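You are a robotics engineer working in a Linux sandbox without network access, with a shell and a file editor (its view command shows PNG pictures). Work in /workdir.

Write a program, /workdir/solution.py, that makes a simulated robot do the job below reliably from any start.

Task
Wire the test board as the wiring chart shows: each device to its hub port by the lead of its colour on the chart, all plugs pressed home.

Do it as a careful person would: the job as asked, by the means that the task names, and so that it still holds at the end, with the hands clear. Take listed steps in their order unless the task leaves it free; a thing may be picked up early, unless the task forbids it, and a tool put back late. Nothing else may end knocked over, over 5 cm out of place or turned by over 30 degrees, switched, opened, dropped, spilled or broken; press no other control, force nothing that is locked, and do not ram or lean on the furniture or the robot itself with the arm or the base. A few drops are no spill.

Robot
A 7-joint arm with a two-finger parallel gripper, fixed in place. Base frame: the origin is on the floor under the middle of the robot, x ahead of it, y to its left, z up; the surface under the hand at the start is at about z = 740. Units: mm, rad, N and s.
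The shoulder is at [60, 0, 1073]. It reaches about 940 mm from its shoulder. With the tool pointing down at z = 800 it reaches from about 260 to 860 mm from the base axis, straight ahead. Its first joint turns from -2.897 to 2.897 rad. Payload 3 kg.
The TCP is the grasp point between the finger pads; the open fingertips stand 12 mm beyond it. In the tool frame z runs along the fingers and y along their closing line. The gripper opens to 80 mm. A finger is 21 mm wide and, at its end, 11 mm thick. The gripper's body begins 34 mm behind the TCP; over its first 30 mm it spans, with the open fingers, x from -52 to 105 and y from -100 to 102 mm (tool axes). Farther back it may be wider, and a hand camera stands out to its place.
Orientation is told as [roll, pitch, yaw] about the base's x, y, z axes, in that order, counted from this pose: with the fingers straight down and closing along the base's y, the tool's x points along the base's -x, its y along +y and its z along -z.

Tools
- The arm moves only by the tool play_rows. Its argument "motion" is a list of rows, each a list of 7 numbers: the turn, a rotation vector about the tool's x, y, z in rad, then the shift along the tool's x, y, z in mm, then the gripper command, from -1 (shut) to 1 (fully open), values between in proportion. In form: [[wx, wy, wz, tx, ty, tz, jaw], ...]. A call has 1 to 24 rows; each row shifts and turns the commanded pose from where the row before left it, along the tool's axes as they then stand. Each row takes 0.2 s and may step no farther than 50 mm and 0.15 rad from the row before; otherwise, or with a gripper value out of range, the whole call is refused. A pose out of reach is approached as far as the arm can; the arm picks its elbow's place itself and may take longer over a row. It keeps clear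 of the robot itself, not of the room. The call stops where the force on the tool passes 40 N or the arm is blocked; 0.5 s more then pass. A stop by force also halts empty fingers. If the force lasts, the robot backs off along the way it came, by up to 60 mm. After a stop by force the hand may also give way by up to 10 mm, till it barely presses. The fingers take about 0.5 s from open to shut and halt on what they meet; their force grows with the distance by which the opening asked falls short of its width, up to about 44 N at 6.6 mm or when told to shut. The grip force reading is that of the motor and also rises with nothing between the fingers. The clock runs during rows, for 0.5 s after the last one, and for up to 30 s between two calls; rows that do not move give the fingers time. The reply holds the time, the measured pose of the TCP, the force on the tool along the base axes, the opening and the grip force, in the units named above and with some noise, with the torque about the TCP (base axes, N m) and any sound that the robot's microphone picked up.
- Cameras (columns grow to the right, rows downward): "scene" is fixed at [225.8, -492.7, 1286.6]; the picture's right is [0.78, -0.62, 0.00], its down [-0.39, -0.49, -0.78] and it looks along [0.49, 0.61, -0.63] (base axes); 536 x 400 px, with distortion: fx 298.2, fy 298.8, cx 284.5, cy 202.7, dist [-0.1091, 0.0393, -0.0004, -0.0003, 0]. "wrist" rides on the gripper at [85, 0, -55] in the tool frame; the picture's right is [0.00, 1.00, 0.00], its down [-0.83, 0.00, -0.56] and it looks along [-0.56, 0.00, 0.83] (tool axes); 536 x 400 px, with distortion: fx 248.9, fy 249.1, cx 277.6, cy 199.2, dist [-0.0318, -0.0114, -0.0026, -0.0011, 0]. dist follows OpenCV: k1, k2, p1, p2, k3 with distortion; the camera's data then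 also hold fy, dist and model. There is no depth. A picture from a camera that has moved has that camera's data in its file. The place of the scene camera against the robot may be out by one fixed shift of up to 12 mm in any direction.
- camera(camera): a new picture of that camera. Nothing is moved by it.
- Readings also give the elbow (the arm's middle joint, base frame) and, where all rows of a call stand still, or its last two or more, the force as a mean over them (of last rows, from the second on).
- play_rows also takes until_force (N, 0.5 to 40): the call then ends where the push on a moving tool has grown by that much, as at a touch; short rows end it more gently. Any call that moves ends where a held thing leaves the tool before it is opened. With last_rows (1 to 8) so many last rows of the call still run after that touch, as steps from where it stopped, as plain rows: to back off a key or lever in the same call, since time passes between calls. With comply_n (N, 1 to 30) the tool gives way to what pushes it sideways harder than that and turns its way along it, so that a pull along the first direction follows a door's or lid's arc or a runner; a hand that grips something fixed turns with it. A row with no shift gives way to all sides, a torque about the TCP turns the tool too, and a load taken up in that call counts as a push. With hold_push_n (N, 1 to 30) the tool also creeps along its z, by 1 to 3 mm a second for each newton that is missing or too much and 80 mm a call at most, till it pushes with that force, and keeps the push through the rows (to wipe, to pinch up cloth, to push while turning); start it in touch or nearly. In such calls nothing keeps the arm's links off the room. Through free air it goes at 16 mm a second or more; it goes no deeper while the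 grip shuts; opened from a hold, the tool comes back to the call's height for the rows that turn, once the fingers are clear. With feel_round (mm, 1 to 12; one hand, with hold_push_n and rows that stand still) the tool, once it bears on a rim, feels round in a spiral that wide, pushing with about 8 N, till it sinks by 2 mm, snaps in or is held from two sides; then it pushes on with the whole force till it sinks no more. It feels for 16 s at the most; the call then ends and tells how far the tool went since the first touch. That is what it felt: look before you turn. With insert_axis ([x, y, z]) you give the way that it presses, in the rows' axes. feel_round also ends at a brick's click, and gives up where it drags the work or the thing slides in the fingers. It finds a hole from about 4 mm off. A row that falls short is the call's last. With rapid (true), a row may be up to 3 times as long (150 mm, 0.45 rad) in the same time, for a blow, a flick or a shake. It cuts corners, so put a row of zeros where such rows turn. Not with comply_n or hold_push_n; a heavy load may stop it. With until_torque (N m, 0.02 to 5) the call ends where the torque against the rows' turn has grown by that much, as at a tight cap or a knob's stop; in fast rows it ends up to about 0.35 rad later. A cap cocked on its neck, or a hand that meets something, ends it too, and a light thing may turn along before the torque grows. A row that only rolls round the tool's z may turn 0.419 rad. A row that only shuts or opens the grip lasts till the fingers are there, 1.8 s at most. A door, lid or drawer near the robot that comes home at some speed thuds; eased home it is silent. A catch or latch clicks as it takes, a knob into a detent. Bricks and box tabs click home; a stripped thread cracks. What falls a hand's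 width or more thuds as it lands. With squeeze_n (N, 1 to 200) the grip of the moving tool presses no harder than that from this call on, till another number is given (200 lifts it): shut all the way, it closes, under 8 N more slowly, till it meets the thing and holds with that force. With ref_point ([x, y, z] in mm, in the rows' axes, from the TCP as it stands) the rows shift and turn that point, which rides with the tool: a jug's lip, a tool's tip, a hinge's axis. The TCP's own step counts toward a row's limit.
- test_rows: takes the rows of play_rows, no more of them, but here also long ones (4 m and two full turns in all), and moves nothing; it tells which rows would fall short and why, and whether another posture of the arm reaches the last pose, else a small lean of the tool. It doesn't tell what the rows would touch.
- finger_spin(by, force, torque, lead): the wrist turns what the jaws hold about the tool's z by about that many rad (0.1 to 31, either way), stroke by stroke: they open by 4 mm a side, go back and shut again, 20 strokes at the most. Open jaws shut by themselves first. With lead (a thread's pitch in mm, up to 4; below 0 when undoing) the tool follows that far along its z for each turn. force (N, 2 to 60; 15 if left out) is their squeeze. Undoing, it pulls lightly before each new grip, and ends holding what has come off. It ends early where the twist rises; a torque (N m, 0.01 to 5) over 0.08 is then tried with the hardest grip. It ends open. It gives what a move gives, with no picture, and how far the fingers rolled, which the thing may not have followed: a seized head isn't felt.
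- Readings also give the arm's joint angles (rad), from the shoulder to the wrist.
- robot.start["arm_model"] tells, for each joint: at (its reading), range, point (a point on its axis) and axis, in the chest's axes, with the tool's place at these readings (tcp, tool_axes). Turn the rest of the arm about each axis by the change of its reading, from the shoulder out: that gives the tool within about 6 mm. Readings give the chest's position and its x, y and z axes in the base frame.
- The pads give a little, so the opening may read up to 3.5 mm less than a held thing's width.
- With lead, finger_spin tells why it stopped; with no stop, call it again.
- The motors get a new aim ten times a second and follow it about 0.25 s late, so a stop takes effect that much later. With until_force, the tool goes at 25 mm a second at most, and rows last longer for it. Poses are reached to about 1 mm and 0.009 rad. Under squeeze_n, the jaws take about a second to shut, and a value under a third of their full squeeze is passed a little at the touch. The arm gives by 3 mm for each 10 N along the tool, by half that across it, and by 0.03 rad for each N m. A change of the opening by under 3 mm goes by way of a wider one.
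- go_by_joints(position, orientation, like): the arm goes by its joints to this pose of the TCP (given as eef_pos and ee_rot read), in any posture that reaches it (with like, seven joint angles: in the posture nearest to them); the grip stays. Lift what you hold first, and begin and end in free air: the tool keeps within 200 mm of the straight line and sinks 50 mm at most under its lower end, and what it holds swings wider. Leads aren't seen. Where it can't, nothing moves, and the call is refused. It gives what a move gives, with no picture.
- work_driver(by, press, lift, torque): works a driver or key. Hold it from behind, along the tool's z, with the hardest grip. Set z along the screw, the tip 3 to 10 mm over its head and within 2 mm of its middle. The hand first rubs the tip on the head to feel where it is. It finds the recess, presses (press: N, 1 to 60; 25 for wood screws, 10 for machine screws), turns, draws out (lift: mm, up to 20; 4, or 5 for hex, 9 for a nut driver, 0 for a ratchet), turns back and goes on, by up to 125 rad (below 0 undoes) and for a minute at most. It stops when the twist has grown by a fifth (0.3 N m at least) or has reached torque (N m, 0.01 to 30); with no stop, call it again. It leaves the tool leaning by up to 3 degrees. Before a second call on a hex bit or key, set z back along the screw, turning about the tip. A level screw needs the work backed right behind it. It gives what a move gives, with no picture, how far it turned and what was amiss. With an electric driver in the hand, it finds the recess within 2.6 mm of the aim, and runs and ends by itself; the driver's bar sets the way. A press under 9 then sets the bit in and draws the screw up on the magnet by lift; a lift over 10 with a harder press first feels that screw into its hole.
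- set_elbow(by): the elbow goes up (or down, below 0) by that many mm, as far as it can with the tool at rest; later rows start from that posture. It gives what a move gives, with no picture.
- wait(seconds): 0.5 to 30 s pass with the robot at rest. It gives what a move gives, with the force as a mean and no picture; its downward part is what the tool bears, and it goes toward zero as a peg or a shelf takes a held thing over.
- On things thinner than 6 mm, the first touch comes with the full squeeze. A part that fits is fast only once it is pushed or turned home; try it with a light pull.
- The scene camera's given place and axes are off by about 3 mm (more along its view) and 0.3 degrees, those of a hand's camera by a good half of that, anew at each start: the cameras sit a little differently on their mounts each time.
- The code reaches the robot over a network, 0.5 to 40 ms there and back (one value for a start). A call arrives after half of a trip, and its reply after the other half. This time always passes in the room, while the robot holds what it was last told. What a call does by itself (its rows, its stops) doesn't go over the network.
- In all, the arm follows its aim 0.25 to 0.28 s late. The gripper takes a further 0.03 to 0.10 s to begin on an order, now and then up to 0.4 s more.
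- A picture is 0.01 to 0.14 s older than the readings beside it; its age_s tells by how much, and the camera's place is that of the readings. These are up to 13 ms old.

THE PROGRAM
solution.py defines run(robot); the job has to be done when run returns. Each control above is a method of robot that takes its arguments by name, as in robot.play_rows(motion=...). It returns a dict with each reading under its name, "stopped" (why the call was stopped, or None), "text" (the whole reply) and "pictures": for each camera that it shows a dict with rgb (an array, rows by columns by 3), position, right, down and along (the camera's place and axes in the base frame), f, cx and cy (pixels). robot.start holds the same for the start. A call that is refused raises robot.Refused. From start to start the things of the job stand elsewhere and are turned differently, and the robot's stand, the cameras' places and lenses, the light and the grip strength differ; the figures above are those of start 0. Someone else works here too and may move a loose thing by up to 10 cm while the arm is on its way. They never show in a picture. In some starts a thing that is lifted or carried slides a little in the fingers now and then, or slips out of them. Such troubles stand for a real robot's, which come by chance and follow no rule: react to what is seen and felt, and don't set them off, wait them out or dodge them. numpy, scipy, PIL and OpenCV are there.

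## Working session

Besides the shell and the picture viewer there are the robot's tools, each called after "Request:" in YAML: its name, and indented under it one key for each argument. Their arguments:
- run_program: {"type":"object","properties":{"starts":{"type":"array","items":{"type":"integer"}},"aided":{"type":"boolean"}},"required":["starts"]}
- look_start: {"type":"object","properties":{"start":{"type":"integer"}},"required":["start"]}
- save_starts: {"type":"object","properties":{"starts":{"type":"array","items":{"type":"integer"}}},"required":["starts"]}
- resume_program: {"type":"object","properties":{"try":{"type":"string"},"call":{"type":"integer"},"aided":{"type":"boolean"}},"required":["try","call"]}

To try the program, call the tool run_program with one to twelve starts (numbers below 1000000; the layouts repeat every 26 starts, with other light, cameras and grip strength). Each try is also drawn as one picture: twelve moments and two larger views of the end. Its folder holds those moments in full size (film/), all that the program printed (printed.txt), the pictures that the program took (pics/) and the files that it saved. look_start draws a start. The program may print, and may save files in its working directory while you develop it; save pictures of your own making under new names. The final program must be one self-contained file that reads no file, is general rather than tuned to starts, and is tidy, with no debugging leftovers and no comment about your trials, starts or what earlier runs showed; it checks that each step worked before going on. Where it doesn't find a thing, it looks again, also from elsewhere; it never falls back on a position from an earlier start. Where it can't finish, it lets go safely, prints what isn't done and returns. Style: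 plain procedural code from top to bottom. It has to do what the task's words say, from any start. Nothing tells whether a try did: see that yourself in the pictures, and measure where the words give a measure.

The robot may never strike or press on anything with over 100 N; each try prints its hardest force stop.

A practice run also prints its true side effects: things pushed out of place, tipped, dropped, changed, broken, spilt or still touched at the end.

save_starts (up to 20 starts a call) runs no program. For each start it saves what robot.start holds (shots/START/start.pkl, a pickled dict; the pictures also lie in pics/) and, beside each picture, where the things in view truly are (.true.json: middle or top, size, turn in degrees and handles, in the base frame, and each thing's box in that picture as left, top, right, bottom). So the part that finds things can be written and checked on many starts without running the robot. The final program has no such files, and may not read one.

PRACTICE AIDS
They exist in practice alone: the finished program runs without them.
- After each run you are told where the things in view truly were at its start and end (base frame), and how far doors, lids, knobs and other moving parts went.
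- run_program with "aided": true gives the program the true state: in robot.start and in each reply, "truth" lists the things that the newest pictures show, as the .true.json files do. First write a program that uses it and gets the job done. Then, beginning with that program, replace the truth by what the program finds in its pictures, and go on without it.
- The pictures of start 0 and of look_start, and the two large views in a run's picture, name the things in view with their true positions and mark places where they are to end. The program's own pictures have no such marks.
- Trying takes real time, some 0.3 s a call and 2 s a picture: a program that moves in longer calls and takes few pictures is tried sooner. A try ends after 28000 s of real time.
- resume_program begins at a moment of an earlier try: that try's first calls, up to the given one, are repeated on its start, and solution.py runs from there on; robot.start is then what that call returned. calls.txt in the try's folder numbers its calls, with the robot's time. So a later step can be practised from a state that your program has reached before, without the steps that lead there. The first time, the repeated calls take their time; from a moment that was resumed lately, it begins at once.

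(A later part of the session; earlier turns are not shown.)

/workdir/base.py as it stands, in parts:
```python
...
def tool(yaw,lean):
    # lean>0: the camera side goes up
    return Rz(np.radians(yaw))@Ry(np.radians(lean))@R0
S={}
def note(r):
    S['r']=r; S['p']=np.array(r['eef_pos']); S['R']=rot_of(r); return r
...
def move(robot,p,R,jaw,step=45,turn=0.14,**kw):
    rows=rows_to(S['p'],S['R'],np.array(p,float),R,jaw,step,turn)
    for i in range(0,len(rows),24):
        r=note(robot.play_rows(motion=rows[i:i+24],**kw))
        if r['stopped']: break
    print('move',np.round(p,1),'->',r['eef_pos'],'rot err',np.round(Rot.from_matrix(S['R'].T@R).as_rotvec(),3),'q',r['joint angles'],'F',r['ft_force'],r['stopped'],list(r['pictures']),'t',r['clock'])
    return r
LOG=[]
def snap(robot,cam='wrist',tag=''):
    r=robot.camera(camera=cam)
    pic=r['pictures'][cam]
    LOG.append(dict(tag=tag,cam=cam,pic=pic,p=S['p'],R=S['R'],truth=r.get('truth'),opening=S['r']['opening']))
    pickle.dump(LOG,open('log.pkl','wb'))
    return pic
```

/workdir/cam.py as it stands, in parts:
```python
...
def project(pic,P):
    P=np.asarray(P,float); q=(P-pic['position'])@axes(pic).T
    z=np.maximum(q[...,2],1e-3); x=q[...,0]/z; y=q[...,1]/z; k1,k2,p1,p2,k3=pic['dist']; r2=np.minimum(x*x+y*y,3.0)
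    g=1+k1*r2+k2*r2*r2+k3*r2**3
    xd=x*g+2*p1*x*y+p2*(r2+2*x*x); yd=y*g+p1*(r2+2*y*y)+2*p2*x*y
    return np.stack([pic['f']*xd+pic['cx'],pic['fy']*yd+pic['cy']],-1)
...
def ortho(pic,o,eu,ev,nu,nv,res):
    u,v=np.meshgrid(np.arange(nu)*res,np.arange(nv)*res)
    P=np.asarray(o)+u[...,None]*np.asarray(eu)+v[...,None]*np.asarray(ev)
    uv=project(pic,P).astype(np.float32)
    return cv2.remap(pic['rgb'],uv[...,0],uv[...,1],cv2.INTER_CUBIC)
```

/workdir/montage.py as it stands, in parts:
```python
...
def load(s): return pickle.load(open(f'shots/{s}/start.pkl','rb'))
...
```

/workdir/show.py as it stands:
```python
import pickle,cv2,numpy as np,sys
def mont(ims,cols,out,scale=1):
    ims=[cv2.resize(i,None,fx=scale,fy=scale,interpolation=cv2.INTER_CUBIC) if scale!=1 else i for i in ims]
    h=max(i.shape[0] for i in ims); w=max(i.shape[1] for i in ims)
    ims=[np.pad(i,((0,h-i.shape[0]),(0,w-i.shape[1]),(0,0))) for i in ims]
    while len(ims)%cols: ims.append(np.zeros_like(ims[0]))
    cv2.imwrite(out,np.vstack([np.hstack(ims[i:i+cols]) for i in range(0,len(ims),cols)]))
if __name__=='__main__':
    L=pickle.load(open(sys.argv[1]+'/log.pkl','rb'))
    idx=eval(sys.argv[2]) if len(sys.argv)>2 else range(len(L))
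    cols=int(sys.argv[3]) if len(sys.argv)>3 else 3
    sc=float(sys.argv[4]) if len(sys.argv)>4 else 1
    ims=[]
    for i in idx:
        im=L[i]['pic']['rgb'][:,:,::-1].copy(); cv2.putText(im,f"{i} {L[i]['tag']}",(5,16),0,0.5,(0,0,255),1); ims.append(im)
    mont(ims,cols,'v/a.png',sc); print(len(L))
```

View /workdir/v/a.png

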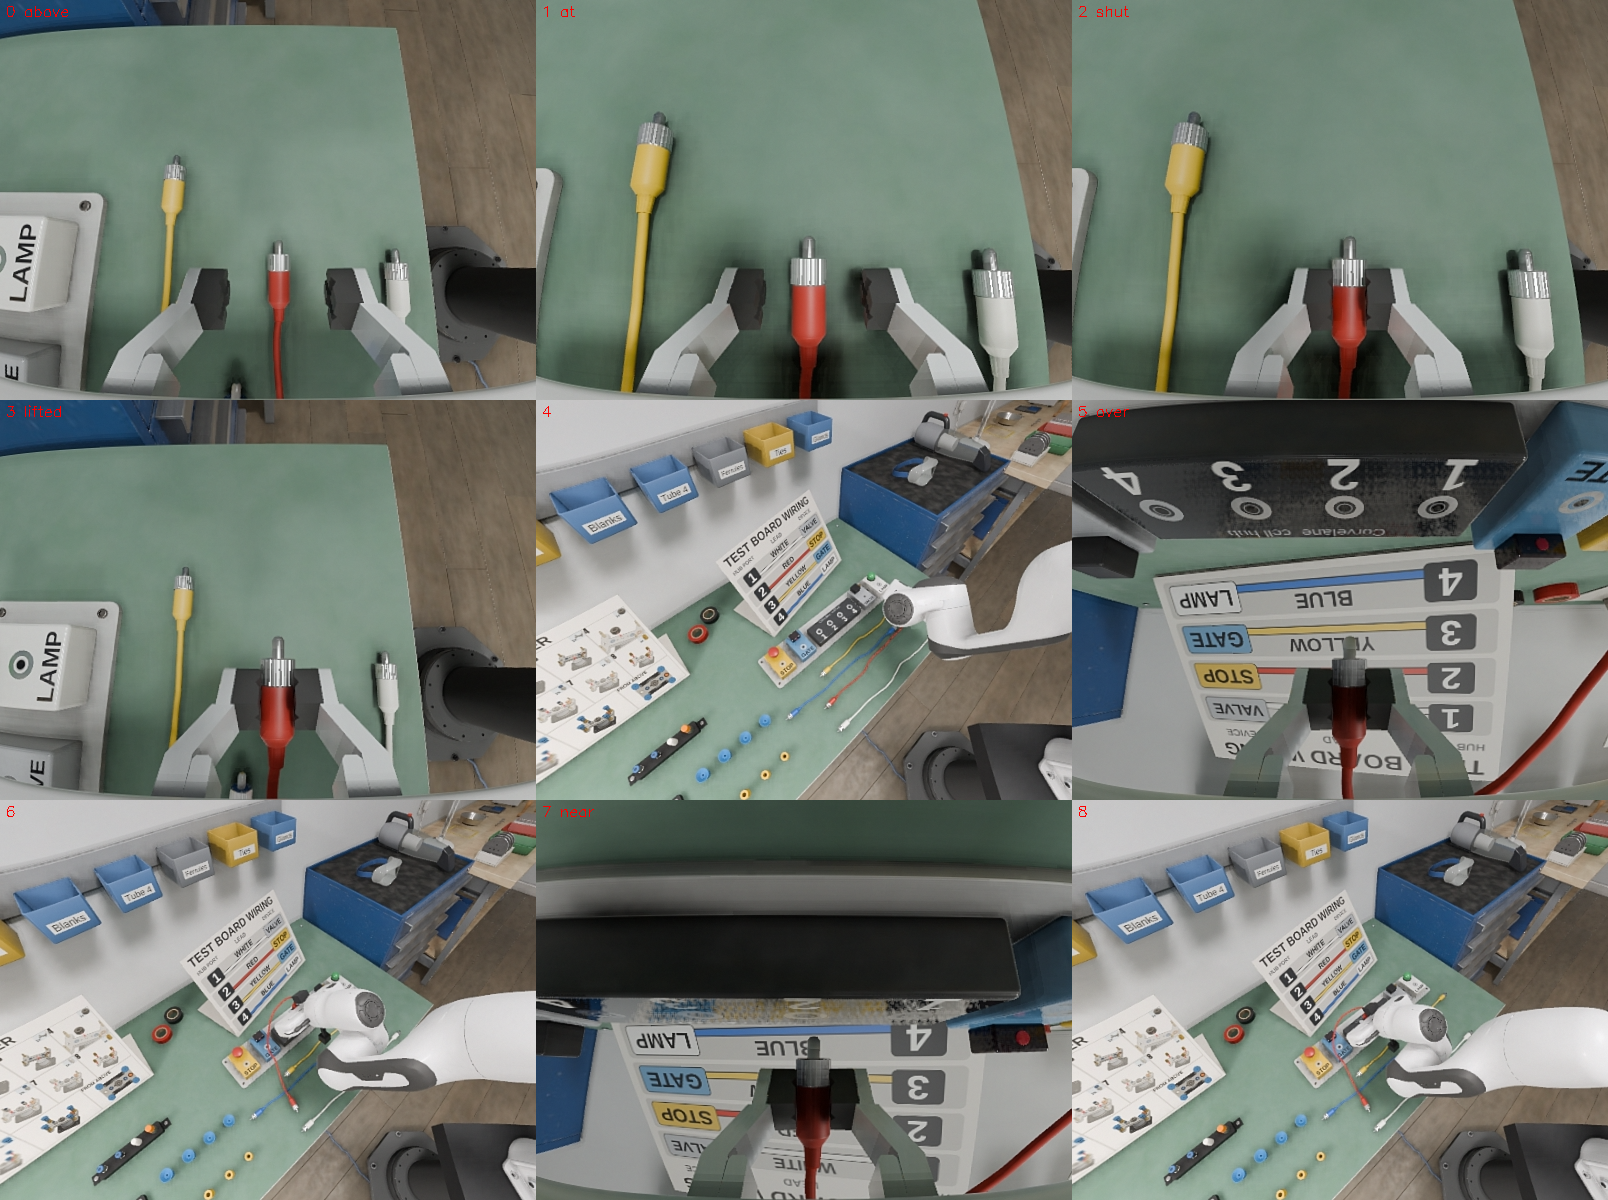

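```bash
cd /workdir && tail -4 runs/004_start3/calls.txt | cut -c1-300; cat > e3.py <<'E'
def step(robot,d,jaw=-1,n=1,still=2,**kw):
    t=S['R'].T@np.array(d,float)/n
    r=note(robot.play_rows(motion=[[0,0,0,*map(float,t),jaw]]*n+[[0,0,0,0,0,0,jaw]]*still,**kw))
    extra=[l for l in r['text'].split('\n') if not any(l.startswith(k) for k in ('clock','eef','ee_','ft_','mean','torque','opening','gripper_f','joint','elbow','chest'))]
    print(np.round(d,1),r['eef_pos'],'F',r.get('mean force',r['ft_force']),'T',r['torque'],r['opening'],extra)
    return r
def run(robot):
    r=note(robot.play_rows(motion=[[0,0,0,0,0,0,-1]]*2))
    step(robot,[0.8,-2.2,0])
    for i in range(14):
        r=step(robot,[0,0,-1.5])
        if r['mean force'][2]>25: break
    snap(robot,tag='in'); print([t for t in LOG[-1]['truth'] if t['name']=='red plug'])
    for i in range(4):
        r=step(robot,[0,0,1.5])
    snap(robot,tag='in'); print([t for t in LOG[-1]['truth'] if t['name']=='red plug'])
E
cat base.py e3.py > solution.py
```

```text
39 44.4 s camera
40 45.3 s play_rows
41 45.4 s camera
42 45.4 s camera
```

Request:
resume_program:
  try: "004_start3"
  call: 42
  aided: true

```text
start 3: the program ran to its end; ended at 68 s after 22 calls; force stops 0; side effects: red lead b is still touched; picture: runs/005_start3/film.png
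truly, at the start (base frame, mm): red lead middle [347.0, 492.0, 743.0]; red plug middle [204.0, 637.0, 747.0], turned 45.0 degrees; red plug middle [492.0, 348.0, 747.0], turned 45.0 degrees; yellow lead middle [445.0, 503.0, 743.0]; yellow plug middle [301.0, 647.0, 747.0], turned 45.0 degrees; yellow plug middle [588.0, 358.0, 747.0], turned 45.0 degrees; white lead middle [292.0, 445.0, 743.0]; white plug middle [152.0, 593.0, 747.0], turned 43.0 degrees; white plug middle [432.0, 297.0, 747.0], turned 43.0 degrees; blue lead middle [313.0, 580.0, 743.0]; blue plug middle [176.0, 732.0, 747.0], turned 42.0 degrees; blue plug middle [449.0, 429.0, 747.0], turned 42.0 degrees
truly, at the end (base frame, mm): red lead middle [357.0, 692.0, 806.0]; red plug middle [206.0, 632.0, 747.0], turned 124.0 degrees; red plug middle [450.0, 639.0, 796.0], turned -111.0 degrees; yellow lead middle [445.0, 503.0, 743.0]; yellow plug middle [301.0, 647.0, 747.0], turned 45.0 degrees; yellow plug middle [588.0, 358.0, 747.0], turned 45.0 degrees; white lead middle [292.0, 445.0, 743.0]; white plug middle [152.0, 593.0, 747.0], turned 43.0 degrees; white plug middle [432.0, 297.0, 747.0], turned 43.0 degrees; blue lead middle [312.0, 580.0, 743.0]; blue plug middle [176.0, 732.0, 747.0], turned 42.0 degrees; wiring chart middle [637.0, 788.0, 873.0], turned -32.0 degrees; suction cup middle [151.0, 803.0, 753.0], turned 45.0 degrees; buffer sleeve middle [71.0, 742.0, 752.0], turned 45.0 degrees; suction cup middle [107.0, 848.0, 753.0], turned 45.0 degrees; insulating tape middle [478.0, 1057.0, 749.0], turned -45.0 degrees
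[ 0.8 -2.2  0. ] [444.2, 633.3, 811.1] F [0.21, -0.27, -0.19] T [-0.01, -0.04, 0.0] 12.8 []
[ 0.   0.  -1.5] [444.4, 632.3, 809.9] F [0.16, 0.29, 0.0] T [-0.01, -0.01, -0.02] 12.8 []
[ 0.   0.  -1.5] [444.4, 631.6, 808.7] F [-0.05, 0.0, -0.35] T [-0.02, -0.02, 0.01] 12.8 []
[ 0.   0.  -1.5] [443.9, 632.5, 806.5] F [-0.08, -0.01, -0.41] T [0.0, 0.01, 0.03] 12.8 []
[ 0.   0.  -1.5] [444.3, 631.5, 806.4] F [-0.17, 0.11, -0.3] T [-0.02, 0.03, -0.01] 12.8 []
[ 0.   0.  -1.5] [445.1, 631.6, 805.4] F [0.05, -0.06, -0.62] T [0.0, 0.0, 0.04] 12.8 []
[ 0.   0.  -1.5] [445.3, 631.6, 803.0] F [0.42, 0.09, 0.02] T [-0.01, -0.01, 0.01] 12.8 []
[ 0.   0.  -1.5] [444.4, 631.5, 802.2] F [-0.01, -0.07, -0.41] T [0.03, -0.01, 0.0] 12.8 []
[ 0.   0.  -1.5] [443.8, 632.0, 800.8] F [-0.62, 2.75, 2.0] T [0.07, 0.03, 0.04] 12.8 []
[ 0.   0.  -1.5] [443.8, 632.1, 799.5] F [-0.19, 2.38, 3.31] T [0.08, 0.01, 0.0] 12.7 []
[ 0.   0.  -1.5] [443.8, 632.0, 799.0] F [-2.01, 1.38, 5.21] T [0.08, 0.02, 0.0] 12.7 []
[ 0.   0.  -1.5] [443.8, 632.0, 798.9] F [-0.58, 2.09, 5.06] T [0.1, -0.01, 0.02] 12.7 []
[ 0.   0.  -1.5] [443.7, 632.0, 797.6] F [-0.72, 1.2, 7.84] T [0.07, -0.05, 0.02] 12.7 []
[ 0.   0.  -1.5] [443.7, 632.0, 797.2] F [-0.29, 1.22, 8.71] T [0.08, -0.06, 0.05] 12.7 []
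[ 0.   0.  -1.5] [443.9, 631.9, 796.1] F [-1.05, 0.21, 10.82] T [0.08, -0.03, 0.02] 12.7 []
[{'name': 'red plug', 'centre': [206.0, 632.0, 747.0], 'size': [15.0, 15.0, 52.0], 'yaw': 124.0, 'tilt': 90, 'foot_top_z': [737.0, 757.0]}, {'name': 'red plug', 'centre': [450.0, 639.0, 796.0], 'size': [15.0, 15.0, 52.0], 'yaw': -111.0, 'tilt': 1, 'foot_top_z': [770.0, 822.0]}]
[0.  0.  1.5] [444.0, 631.9, 796.1] F [-2.47, 0.42, 9.03] T [0.04, 0.0, 0.02] 12.7 []
[0.  0.  1.5] [444.0, 632.0, 796.1] F [-0.29, 2.4, 6.03] T [0.08, -0.03, 0.03] 12.7 []
[0.  0.  1.5] [444.1, 632.0, 796.1] F [-1.56, 1.88, 4.58] T [0.07, 0.0, 0.02] 12.7 []
[0.  0.  1.5] [444.1, 632.0, 796.1] F [0.86, 3.76, 0.87] T [0.09, -0.03, 0.03] 12.7 []
[{'name': 'red plug', 'centre': [206.0, 632.0, 747.0], 'size': [15.0, 15.0, 52.0], 'yaw': 124.0, 'tilt': 90, 'foot_top_z': [737.0, 757.0]}, {'name': 'red plug', 'centre': [450.0, 639.0, 796.0], 'size': [15.0, 15.0, 52.0], 'yaw': -111.0, 'tilt': 1, 'foot_top_z': [770.0, 822.0]}]
```

```bash
cd /workdir && cat > dbg.py <<'E'
def step(robot,d,jaw=-1,n=1,still=2,**kw):
    t=S['R'].T@np.array(d,float)/n
    r=note(robot.play_rows(motion=[[0,0,0,*map(float,t),jaw]]*n+[[0,0,0,0,0,0,jaw]]*still,**kw))
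    extra=[l for l in r['text'].split('\n') if not any(l.startswith(k) for k in ('clock','eef','ee_','ft_','mean','torque','opening','gripper_f','joint','elbow','chest'))]
    print(np.round(d,1),r['eef_pos'],'F',r.get('mean force',r['ft_force']),'T',r['torque'],r['opening'],extra)
    return r
def tp(name): print([(t['centre'],t['yaw'],t['tilt']) for t in LOG[-1]['truth'] if t['name']==name+' plug'])
E
cat > e3.py <<'E'
def run(robot):
    r=note(robot.play_rows(motion=[[0,0,0,0,0,0,-1]]*2))
    step(robot,[0.8,-2.2,0])
    step(robot,[0,0,-18],n=6)
    for i in range(18):
        r=step(robot,[0,0,-1.5])
        if r['stopped'] or r['mean force'][2]>33: break
    snap(robot,tag='in'); tp('red')
    for i in range(12):
        r=step(robot,[0,0,2])
        if r['mean force'][2]<-6: break
    snap(robot,tag='in'); tp('red')
    step(robot,[0,0,-2])
    step(robot,[0,0,0],jaw=-0.3)
    snap(robot,tag='open'); tp('red')
    move(robot,S['p']-60*S['R'][:,2],S['R'],-0.3); snap(robot,tag='back'); tp('red')
    move(robot,[380,480,950],tool(45,0),1); snap(robot);snap(robot,'scene'); tp('red')
E
cat base.py dbg.py e3.py > solution.py
```

```text
(no output)
```

Request:
resume_program:
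  try: "004_start3"
  call: 42
  aided: true

```text
start 3: the program ran to its end; ended at 86 s after 40 calls; force stops 0; side effects: none; picture: runs/006_start3/film.png
truly, at the start (base frame, mm): red lead middle [347.0, 492.0, 743.0]; red plug middle [204.0, 637.0, 747.0], turned 45.0 degrees; red plug middle [492.0, 348.0, 747.0], turned 45.0 degrees; yellow lead middle [445.0, 503.0, 743.0]; yellow plug middle [301.0, 647.0, 747.0], turned 45.0 degrees; yellow plug middle [588.0, 358.0, 747.0], turned 45.0 degrees; white lead middle [292.0, 445.0, 743.0]; white plug middle [152.0, 593.0, 747.0], turned 43.0 degrees; white plug middle [432.0, 297.0, 747.0], turned 43.0 degrees; blue lead middle [313.0, 580.0, 743.0]; blue plug middle [176.0, 732.0, 747.0], turned 42.0 degrees; blue plug middle [449.0, 429.0, 747.0], turned 42.0 degrees
truly, at the end (base frame, mm): red lead middle [358.0, 692.0, 804.0]; red plug middle [206.0, 632.0, 747.0], turned 124.0 degrees; red plug middle [451.0, 639.0, 792.0], turned -111.0 degrees; yellow lead middle [445.0, 503.0, 743.0]; yellow plug middle [301.0, 647.0, 747.0], turned 45.0 degrees; yellow plug middle [588.0, 358.0, 747.0], turned 45.0 degrees; white lead middle [292.0, 445.0, 743.0]; white plug middle [152.0, 593.0, 747.0], turned 43.0 degrees; white plug middle [432.0, 297.0, 747.0], turned 43.0 degrees; blue lead middle [312.0, 580.0, 743.0]; blue plug middle [176.0, 732.0, 747.0], turned 42.0 degrees; blue plug middle [449.0, 429.0, 747.0], turned 42.0 degrees; wiring chart middle [637.0, 788.0, 873.0], turned -32.0 degrees; suction cup middle [151.0, 803.0, 753.0], turned 45.0 degrees
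 0.  -1.5] [443.7, 631.8, 792.0] F [-4.09, -4.44, 20.0] T [0.01, -0.01, 0.03] 12.7 []
[ 0.   0.  -1.5] [443.7, 631.8, 792.0] F [-2.71, -4.19, 21.61] T [0.03, -0.04, 0.02] 12.7 []
[ 0.   0.  -1.5] [443.7, 631.8, 791.9] F [-2.88, -4.86, 24.83] T [0.03, -0.05, 0.0] 12.7 []
[ 0.   0.  -1.5] [443.8, 631.8, 791.9] F [-3.52, -5.74, 26.67] T [0.07, -0.04, 0.01] 12.7 []
[ 0.   0.  -1.5] [443.9, 631.9, 791.8] F [-4.14, -6.42, 30.17] T [0.03, -0.06, -0.01] 12.7 []
[ 0.   0.  -1.5] [443.9, 631.9, 791.8] F [-4.2, -7.47, 32.99] T [0.03, -0.15, -0.04] 12.7 []
[ 0.   0.  -1.5] [444.0, 632.0, 791.7] F [-4.71, -8.95, 34.68] T [0.09, -0.14, -0.01] 12.7 []
[([206.0, 632.0, 747.0], 124.0, 90), ([451.0, 638.0, 792.0], -111.0, 0)]
[0 0 2] [444.0, 632.0, 791.7] F [-4.03, -7.4, 32.04] T [0.11, -0.15, -0.03] 12.7 []
[0 0 2] [444.0, 632.0, 791.8] F [-3.74, -6.35, 28.21] T [0.16, -0.16, -0.04] 12.7 []
[0 0 2] [444.1, 632.1, 791.8] F [-4.99, -5.88, 25.18] T [0.09, -0.16, -0.04] 12.7 []
[0 0 2] [444.1, 632.1, 791.8] F [-4.62, -4.81, 21.95] T [0.13, -0.13, -0.01] 12.7 []
[0 0 2] [444.1, 632.1, 791.8] F [-1.5, -0.6, 17.55] T [0.18, -0.18, 0.03] 12.7 []
[0 0 2] [444.2, 632.1, 791.9] F [-2.57, -0.16, 14.58] T [0.17, -0.09, 0.01] 12.7 []
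[0 0 2] [444.2, 632.1, 791.9] F [-0.15, 1.53, 10.97] T [0.15, -0.12, 0.01] 12.7 []
[0 0 2] [444.1, 632.2, 792.4] F [-2.17, 0.1, 7.06] T [0.1, -0.05, 0.04] 12.7 []
[0 0 2] [444.1, 632.2, 792.4] F [-1.19, 3.06, 4.71] T [0.12, 0.01, 0.02] 12.7 []
[0 0 2] [444.2, 632.2, 792.5] F [-2.48, 3.28, 2.37] T [0.08, -0.02, 0.06] 12.7 []
[0 0 2] [444.2, 632.2, 792.5] F [0.33, 5.51, -1.82] T [0.13, -0.02, 0.04] 12.7 []
[0 0 2] [444.2, 632.3, 792.6] F [0.14, 4.23, -4.31] T [0.06, -0.05, 0.02] 12.7 []
[([206.0, 632.0, 747.0], 124.0, 90), ([451.0, 639.0, 792.0], -111.0, 2)]
[ 0  0 -2] [444.2, 632.3, 792.6] F [-0.47, 3.05, -2.55] T [0.03, 0.04, 0.06] 12.7 []
[0 0 0] [444.1, 632.4, 792.6] F [-0.05, -0.1, 0.14] T [-0.04, -0.03, -0.06] 28.1 []
[([206.0, 632.0, 747.0], 124.0, 90), ([451.0, 639.0, 792.0], -111.0, 2)]
move [415.5 604.4 837.3] -> [416.1, 603.2, 838.5] rot err [0.001 0.002 0.001] q [1.428, 0.77, -0.33, 1.993, 0.351, -0.272, 0.11] F [0.3, 0.5, -0.4] None [] t 83.8
[([206.0, 632.0, 747.0], 124.0, 90), ([451.0, 639.0, 792.0], -111.0, 2)]
move [380 480 950] -> [380.4, 478.6, 950.0] rot err [-0.002 -0.003  0.004] q [1.466, 0.264, -0.499, 2.094, 0.169, 0.826, 0.077] F [-0.6, 0.6, -0.2] None [] t 85.6
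[([206.0, 632.0, 747.0], 124.0, 90), ([451.0, 639.0, 792.0], -111.0, 2)]
```

```bash
cd /workdir && head -14 runs/006_start3/printed.txt; python3 show.py runs/006_start3 "range(6)"
```

```text
[ 0.8 -2.2  0. ] [444.2, 633.3, 811.1] F [0.21, -0.27, -0.19] T [-0.01, -0.04, 0.0] 12.8 []
[  0   0 -18] [443.8, 632.0, 797.7] F [-1.97, 0.11, 6.9] T [0.04, -0.04, -0.02] 12.7 []
[ 0.   0.  -1.5] [443.8, 632.1, 797.0] F [-1.93, -0.24, 9.1] T [0.04, -0.07, 0.02] 12.7 []
[ 0.   0.  -1.5] [443.7, 632.0, 796.6] F [-0.77, 0.03, 9.61] T [0.05, -0.05, 0.03] 12.7 []
[ 0.   0.  -1.5] [443.7, 632.0, 796.3] F [-2.63, -1.57, 11.77] T [0.1, -0.02, 0.0] 12.7 []
[ 0.   0.  -1.5] [444.0, 632.0, 793.1] F [-3.86, -0.94, 9.05] T [0.05, 0.06, 0.03] 12.7 ['heard: snap']
[ 0.   0.  -1.5] [443.7, 631.9, 792.1] F [-2.49, -0.86, 9.49] T [0.04, 0.04, 0.0] 12.7 []
[ 0.   0.  -1.5] [443.7, 631.9, 792.1] F [-2.45, -1.83, 12.15] T [0.02, 0.04, 0.05] 12.7 []
[ 0.   0.  -1.5] [443.7, 631.9, 792.0] F [-3.24, -2.72, 14.97] T [0.03, 0.03, -0.01] 12.7 []
[ 0.   0.  -1.5] [443.7, 631.8, 792.0] F [-1.1, 0.35, 16.03] T [0.08, -0.02, 0.0] 12.7 []
[ 0.   0.  -1.5] [443.7, 631.8, 792.0] F [-4.09, -4.44, 20.0] T [0.01, -0.01, 0.03] 12.7 []
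[ 0.   0.  -1.5] [443.7, 631.8, 792.0] F [-2.71, -4.19, 21.61] T [0.03, -0.04, 0.02] 12.7 []
[ 0.   0.  -1.5] [443.7, 631.8, 791.9] F [-2.88, -4.86, 24.83] T [0.03, -0.05, 0.0] 12.7 []
[ 0.   0.  -1.5] [443.8, 631.8, 791.9] F [-3.52, -5.74, 26.67] T [0.07, -0.04, 0.01] 12.7 []
6
```

View /workdir/v/a.png

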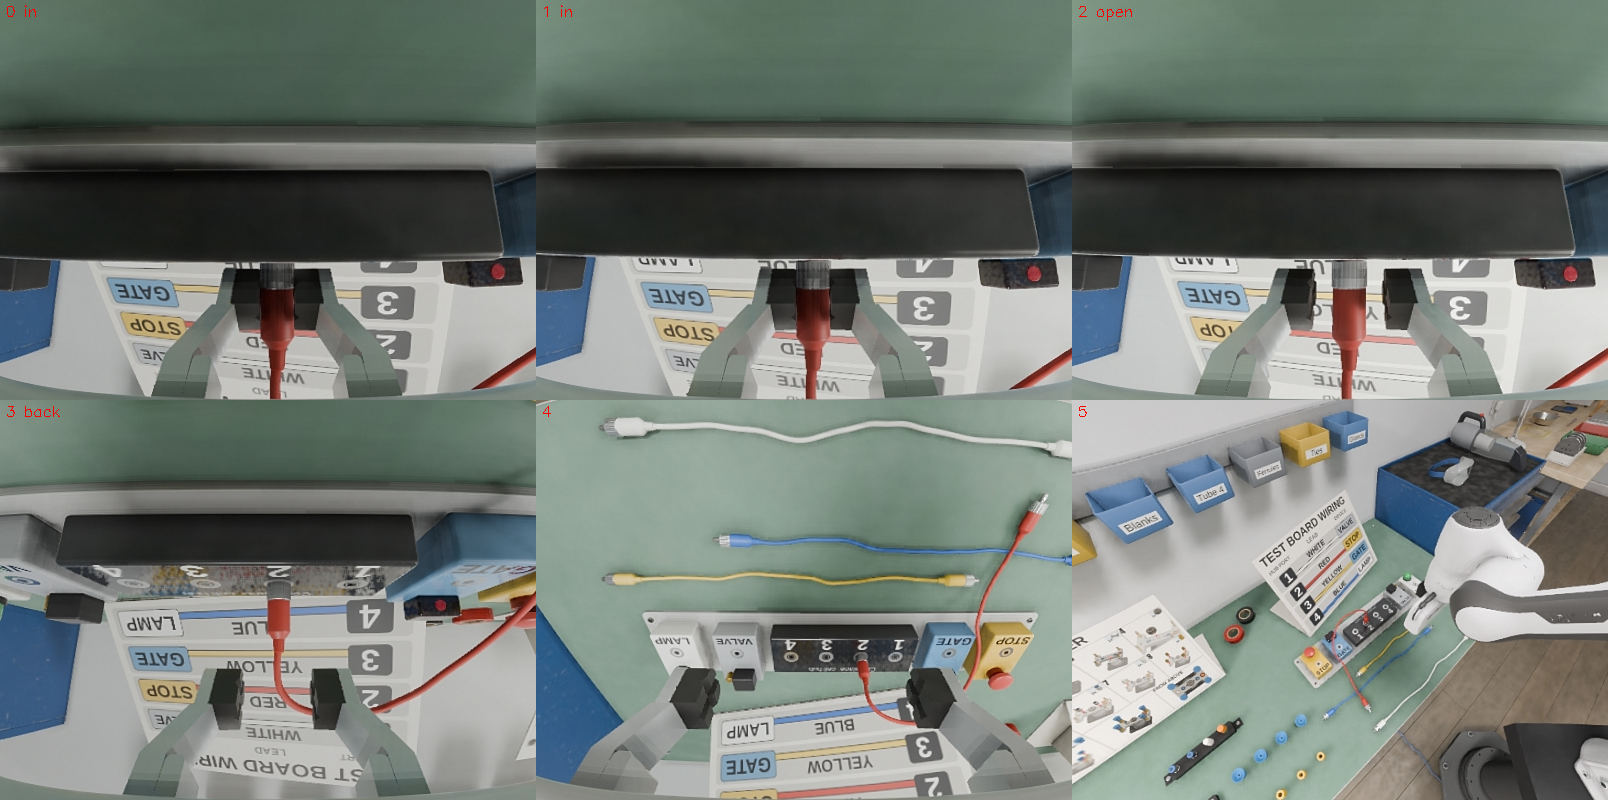

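```bash
cd /workdir && python3 - <<'E'
import pickle,cv2,numpy as np
from cam import *
from show import mont
L=pickle.load(open('runs/003_start3/log.pkl','rb'))
c=np.array([466.5,623.1,775.5]); eu=np.array([.7055,-.7087,0]); ev=np.array([.7087,.7055,0])
ims=[]
for i,z in [(6,775.5),(11,775.5),(12,775.5),(10,775.5),(6,746)]:
    o=c-280*eu+70*ev; o[2]=z
    im=ortho(L[i]['pic'],o,eu,-ev,1400,350,0.4)[:,:,::-1].copy()
    for u in range(-280,281,20):
        x=int((u+280)/.4); cv2.line(im,(x,0),(x,8),(0,0,255)); cv2.putText(im,str(u),(x-10,20),0,0.35,(0,0,255))
    for v in range(-60,70,10):
        y=int((70-v)/.4); cv2.line(im,(0,y),(8,y),(0,0,255)); cv2.putText(im,str(v),(10,y+4),0,0.35,(0,0,255));cv2.line(im,(1392,y),(1400,y),(0,0,255))
    ims.append(im)
mont([ims[0],ims[2],ims[3],ims[4]],1,'v/a.png')
L=pickle.load(open('runs/004_start3/log.pkl','rb'))
c=np.array([492,348,747.4]); d=np.array([.7071,-.7071,0]); e=np.array([.7071,.7071,0])
ims=[]
for i in (0,1):
    im=ortho(L[i]['pic'],c-45*d+15*e,d,-e,1200,450,1/15)[:,:,::-1].copy()
    for u in range(-45,36,5):
        x=int((u+45)*15); cv2.line(im,(x,0),(x,450),(255,255,255)); cv2.putText(im,str(u),(x+2,20),0,0.45,(0,255,255))
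    for v in range(-15,16,5):
        y=int((15-v)*15); cv2.line(im,(0,y),(1200,y),(255,255,255))
    ims.append(im); print(L[i]['pic']['position']-c,(L[i]['pic']['position']-c)@d)
mont(ims,1,'v/b.png')
E
python3 -c "import mujoco" ; pip list 2>/dev/null | head -30
```

```text
[ 10.4  -7.8 171.1] 12.869219999999991
[  8.4 -11.6 109. ] 14.142
```

View /workdir/v/a.png

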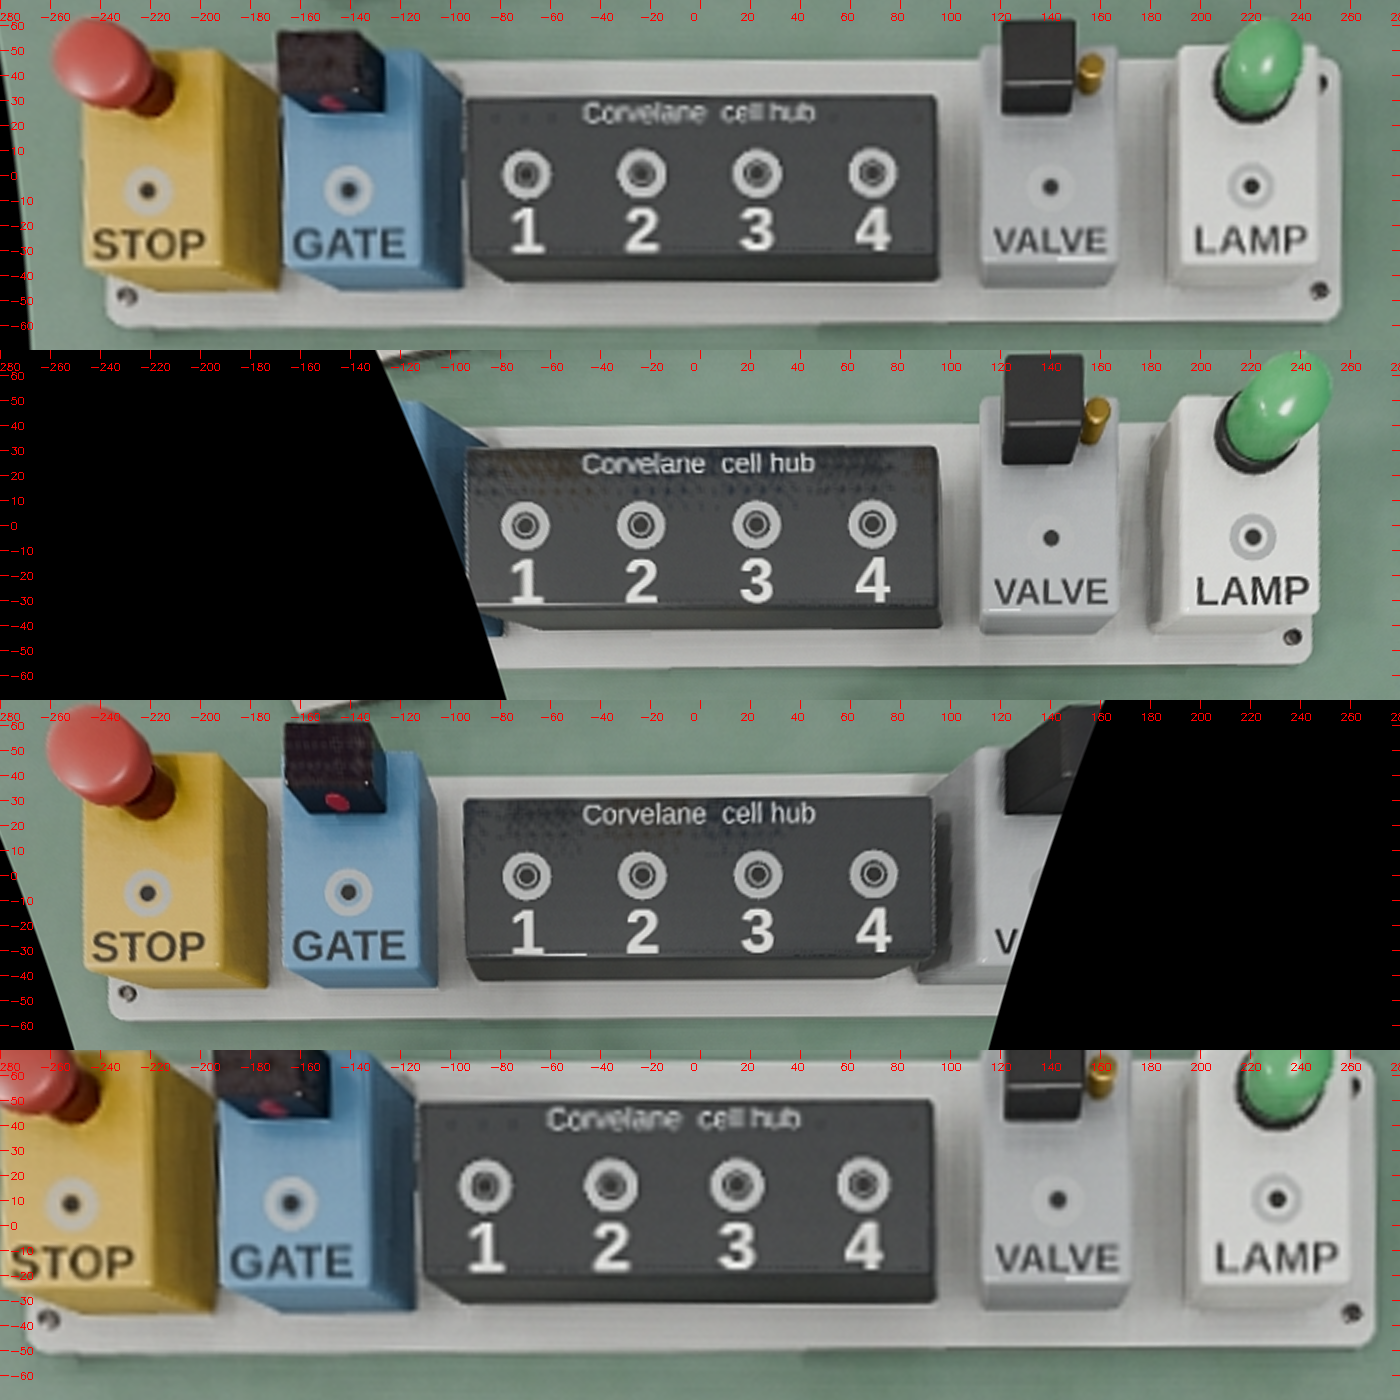

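View /workdir/v/b.png

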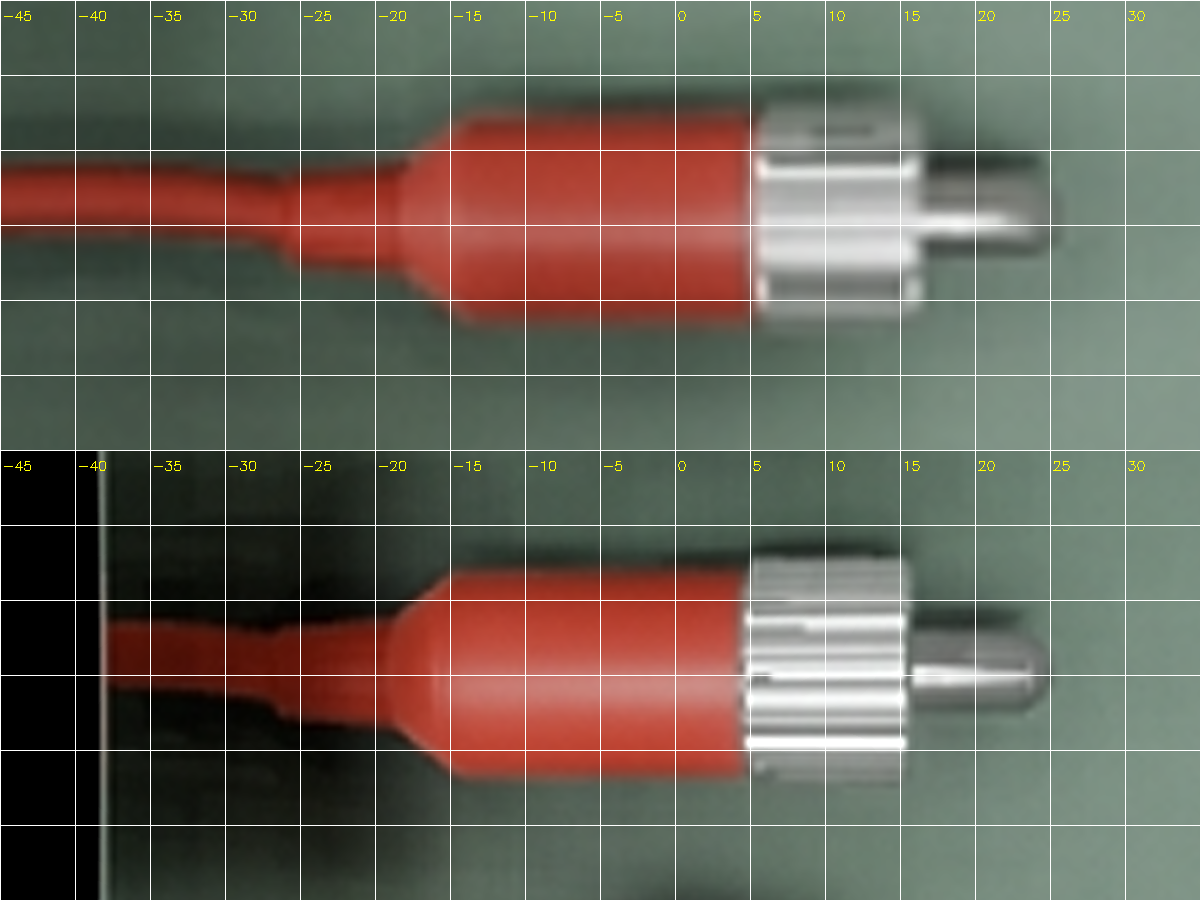

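```bash
cd /workdir && cat > e4.py <<'E'
BO=np.array([466.5,623.1,776.]); EU=np.array([.7055,-.7087,0]); EV=np.array([.7087,.7055,0]); UP=np.array([0,0,1.])
SOCK={'STOP':(-221,-6),'GATE':(-141,-6),1:(-69,0),2:(-23,0),3:(23,0),4:(69,0),'VALVE':(141,-6),'LAMP':(221,-6)}
def B(u,v,z): p=BO+u*EU+v*EV; p[2]=z; return p
def uv(p): return np.round([(p-BO)@EU,(p-BO)@EV,p[2]])
def survey(robot,tag):
    T={}
    move(robot,[*S['p'][:2],max(S['p'][2],930)],S['R'],1)
    move(robot,B(0,-120,1080),tool(45,15),1)
    snap(robot,tag=tag); 
    for t in LOG[-1]['truth']: T[t['name'],tuple(t['centre'])]=t
    snap(robot,'scene',tag=tag)
    for t in LOG[-1]['truth']: T[t['name'],tuple(t['centre'])]=t
    return list(T.values())
def loose(T,col):
    lead=[t for t in T if t['name']==col+' lead'][0]; out=[]
    for t in T:
        if t['name']==col+' plug' and t['tilt']>30:
            c=np.array(t['centre']); a=np.radians(t['yaw']-90); d=np.array([np.cos(a),np.sin(a),0])
            k=min(np.array(lead['corners']),key=lambda k:np.linalg.norm(k-c))
            if (c-k)@d<0: d=-d
            out.append((c,d)); print(col,uv(c),'dir',np.degrees(np.arctan2(d@EV,d@EU)).round(),t['tilt'])
    return sorted(out,key=lambda x:x[0]@EU)
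def az(d):
    a=np.degrees(np.arctan2(d[1],d[0]))+180
    return (a+90)%360-90
def swing(robot,p,yaw,lean,jaw):
    y0=S.get('yaw',45)
    if abs(yaw-y0)>100: move(robot,(S['p']+p)/2,tool((yaw+y0)/2,10),jaw)
    move(robot,p,tool(yaw,lean),jaw); S['yaw']=yaw
def pick(robot,c,d,lean):
    g=c-4*d; g[2]=740+12*np.cos(np.radians(lean))+10.5*np.sin(np.radians(lean))+0.7
    swing(robot,g+[0,0,170],az(d),lean,-0.2); R=tool(az(d),lean)
    move(robot,g+[0,0,40],R,-0.2); snap(robot,tag='above')
    move(robot,g+[0,0,3],R,-0.2,step=15); move(robot,g,R,-0.2)
    note(robot.play_rows(motion=[[0,0,0,0,0,0,-1]]*2)); print('opening',S['r']['opening'])
    return S['R'].T@(c+[0,0,.4]+26*d-S['p']),S['R'].T@d
def relocate(robot,c,d,c2):
    pick(robot,c,d,0); p=S['p'].copy()
    move(robot,p+[0,0,30],S['R'],-1); move(robot,p+c2-c+[0,0,30],S['R'],-1); move(robot,p+c2-c,S['R'],-1,step=15)
    step(robot,[0,0,0],jaw=-0.2); move(robot,S['p']+[0,0,80],S['R'],-0.2)
def insert(robot,held,name):
    tip,ax=held; hole=B(*SOCK[name],776)
    R=tool(45,-42); R=Rot.align_vectors([-UP],[R@ax])[0].as_matrix()@R
    move(robot,S['p']+[0,0,70],S['R'],-1)
    S['yaw']=45
    g=hole-R@tip
    move(robot,g-70*EV+[0,0,70],R,-1); snap(robot,tag='front '+str(name))
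    move(robot,g+[0,0,35],R,-1); snap(robot,tag='over '+str(name))
    move(robot,g+[0,0,4],R,-1);move(robot,g+[0,0,3],R,-1)
    r=step(robot,[0,0,-28],n=10)
    if 'snap' not in r['text']: print('NO SNAP')
    step(robot,[0,0,10],n=2)
    step(robot,[0,0,0],jaw=-0.35)
    move(robot,S['p']-70*S['R'][:,2],S['R'],-0.35); snap(robot,tag='back')
def run(robot):
    note(robot.start)
    T=survey(robot,'start')
    for col,first,second,end in [('yellow','GATE',3,0),('blue','LAMP',4,-1),('red','STOP',2,0),('white','VALVE',1,-1)]:
        for name in (first,second):
            c,d=loose(T,col)[end]
            if uv(c)[1]>-140 and abs(d@EU)>.7:
                relocate(robot,c,d,c-(uv(c)[1]+175)*EV); T=survey(robot,'moved'); c,d=loose(T,col)[end]
            insert(robot,pick(robot,c,d,48),name)
            T=survey(robot,f'{col} {name}')
E
cat base.py dbg.py e4.py > solution.py
```

```text
(no output)
```

Request:
run_program:
  starts: [3]
  aided: true

```text
start 3: the program ran to its end; ended at 251 s after 225 calls; force stops 1, the hardest at 52 N; side effects: none; picture: runs/007_start3/film.png
truly, at the start (base frame, mm): red lead middle [347.0, 492.0, 743.0]; red plug middle [204.0, 637.0, 747.0], turned 45.0 degrees; red plug middle [492.0, 348.0, 747.0], turned 45.0 degrees; yellow lead middle [445.0, 503.0, 743.0]; yellow plug middle [301.0, 647.0, 747.0], turned 45.0 degrees; yellow plug middle [588.0, 358.0, 747.0], turned 45.0 degrees; white lead middle [292.0, 445.0, 743.0]; white plug middle [152.0, 593.0, 747.0], turned 43.0 degrees; white plug middle [432.0, 297.0, 747.0], turned 43.0 degrees; blue lead middle [313.0, 580.0, 743.0]; blue plug middle [176.0, 732.0, 747.0], turned 42.0 degrees; blue plug middle [449.0, 429.0, 747.0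], turned 42.0 degrees
truly, at the end (base frame, mm): red lead middle [379.0, 655.0, 799.0]; red plug middle [307.0, 774.0, 792.0], turned 67.0 degrees; red plug middle [420.0, 474.0, 747.0], turned -171.0 degrees; yellow lead middle [469.0, 646.0, 806.0]; yellow plug middle [364.0, 717.0, 793.0], turned 66.0 degrees; yellow plug middle [453.0, 514.0, 754.0], turned 176.0 degrees; white lead middle [493.0, 608.0, 889.0]; white plug middle [418.0, 671.0, 792.0], turned 112.0 degrees; white plug middle [561.0, 519.0, 792.0], turned -112.0 degrees; blue lead middle [609.0, 580.0, 825.0]; blue plug middle [492.0, 599.0, 783.0], turned 124.0 degrees; blue plug middle [618.0, 462.0, 792.0], turned -112.0 degrees; wiring chart middle [637.0, 788.0, 873.0], turned -32.0 degrees
] None [] t 226.5
white [-111. -184.  747.] dir -130.0 90
move [262.  572.3 926.5] -> [263.1, 572.3, 926.4] rot err [-0.002  0.002 -0.004] q [1.286, 0.672, -0.333, 1.548, 0.805, 1.618, 0.628] F [1.0, 1.3, -0.2] None [] t 228.5
move [262.  572.3 796.5] -> [260.0, 575.6, 795.9] rot err [ 0.003 -0.002  0.007] q [1.264, 0.902, -0.283, 1.496, 0.866, 1.477, 0.513] F [0.0, 0.5, -0.6] None [] t 230.4
move [262.  572.3 759.5] -> [263.5, 571.0, 760.4] rot err [-0.003 -0.001  0.001] q [1.265, 0.979, -0.295, 1.464, 0.888, 1.461, 0.482] F [0.4, 0.1, -0.3] None [] t 231.7
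move [262.  572.3 756.5] -> [262.4, 572.1, 756.0] rot err [ 0.003 -0.002 -0.004] q [1.264, 0.986, -0.291, 1.461, 0.895, 1.45, 0.487] F [-1.0, -0.7, -0.4] None [] t 232.4
opening 12.8
move [262.5 572.1 825.9] -> [263.4, 573.3, 825.7] rot err [-0.002  0.001 -0.001] q [1.267, 0.845, -0.298, 1.522, 0.852, 1.508, 0.541] F [-1.0, 0.8, -0.8] None [] t 234.5
move [362.4 616.4 876.5] -> [360.8, 615.1, 880.1] rot err [-0.002  0.004  0.003] q [1.672, 0.682, -0.466, 2.063, 0.541, -0.206, 0.042] F [0.1, -0.2, -0.1] None [] t 237.7
move [412.  665.8 841.5] -> [412.1, 665.5, 839.7] rot err [ 0.003  0.    -0.001] q [1.511, 0.894, -0.394, 1.759, 0.494, -0.129, 0.065] F [0.2, -0.4, 0.5] None [] t 238.7
move [412.  665.8 810.5] -> [412.1, 666.4, 810.7] rot err [ 0.002  0.    -0.002] q [1.485, 0.956, -0.363, 1.721, 0.49, -0.161, 0.073] F [-0.1, 0.0, -0.3] None [] t 239.5
move [412.  665.8 809.5] -> [412.3, 665.6, 808.6] rot err [ 0.003 -0.001 -0.001] q [1.482, 0.958, -0.36, 1.723, 0.49, -0.164, 0.073] F [0.0, -0.3, 0.0] None [] t 240.2
[  0   0 -28] [411.4, 664.7, 796.6] F [-3.52, -8.92, 26.32] T [-0.05, -0.09, -0.04] 12.8 ['heard: snap', 'stops so far: 1, the hardest at 52 N']
[ 0  0 10] [411.6, 664.9, 796.7] F [-1.04, -2.78, 10.31] T [0.04, -0.08, -0.02] 12.8 ['stops so far: 1, the hardest at 52 N']
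[0 0 0] [411.6, 664.9, 796.7] F [0.16, -0.22, -0.16] T [0.01, 0.03, -0.02] 25.8 ['stops so far: 1, the hardest at 52 N']
move [378.4 631.6 848.5] -> [377.5, 630.1, 842.9] rot err [ 0.001 -0.011 -0.   ] q [1.574, 0.791, -0.393, 1.955, 0.511, -0.216, 0.061] F [0.3, 0.1, 0.0] None [] t 247.2
move [377.5 630.1 930. ] -> [378.8, 632.3, 930.5] rot err [-0.001 -0.     0.001] q [1.747, 0.641, -0.595, 2.004, 0.513, -0.058, 0.058] F [-0.2, 0.2, -0.1] None [] t 248.8
move [ 381.5  538.4 1080. ] -> [384.1, 537.6, 1081.4] rot err [0.002 0.005 0.001] q [1.583, 0.517, -0.754, 1.428, 0.363, 1.592, 0.026] F [-0.8, 0.5, -0.2] None [] t 251.1
```

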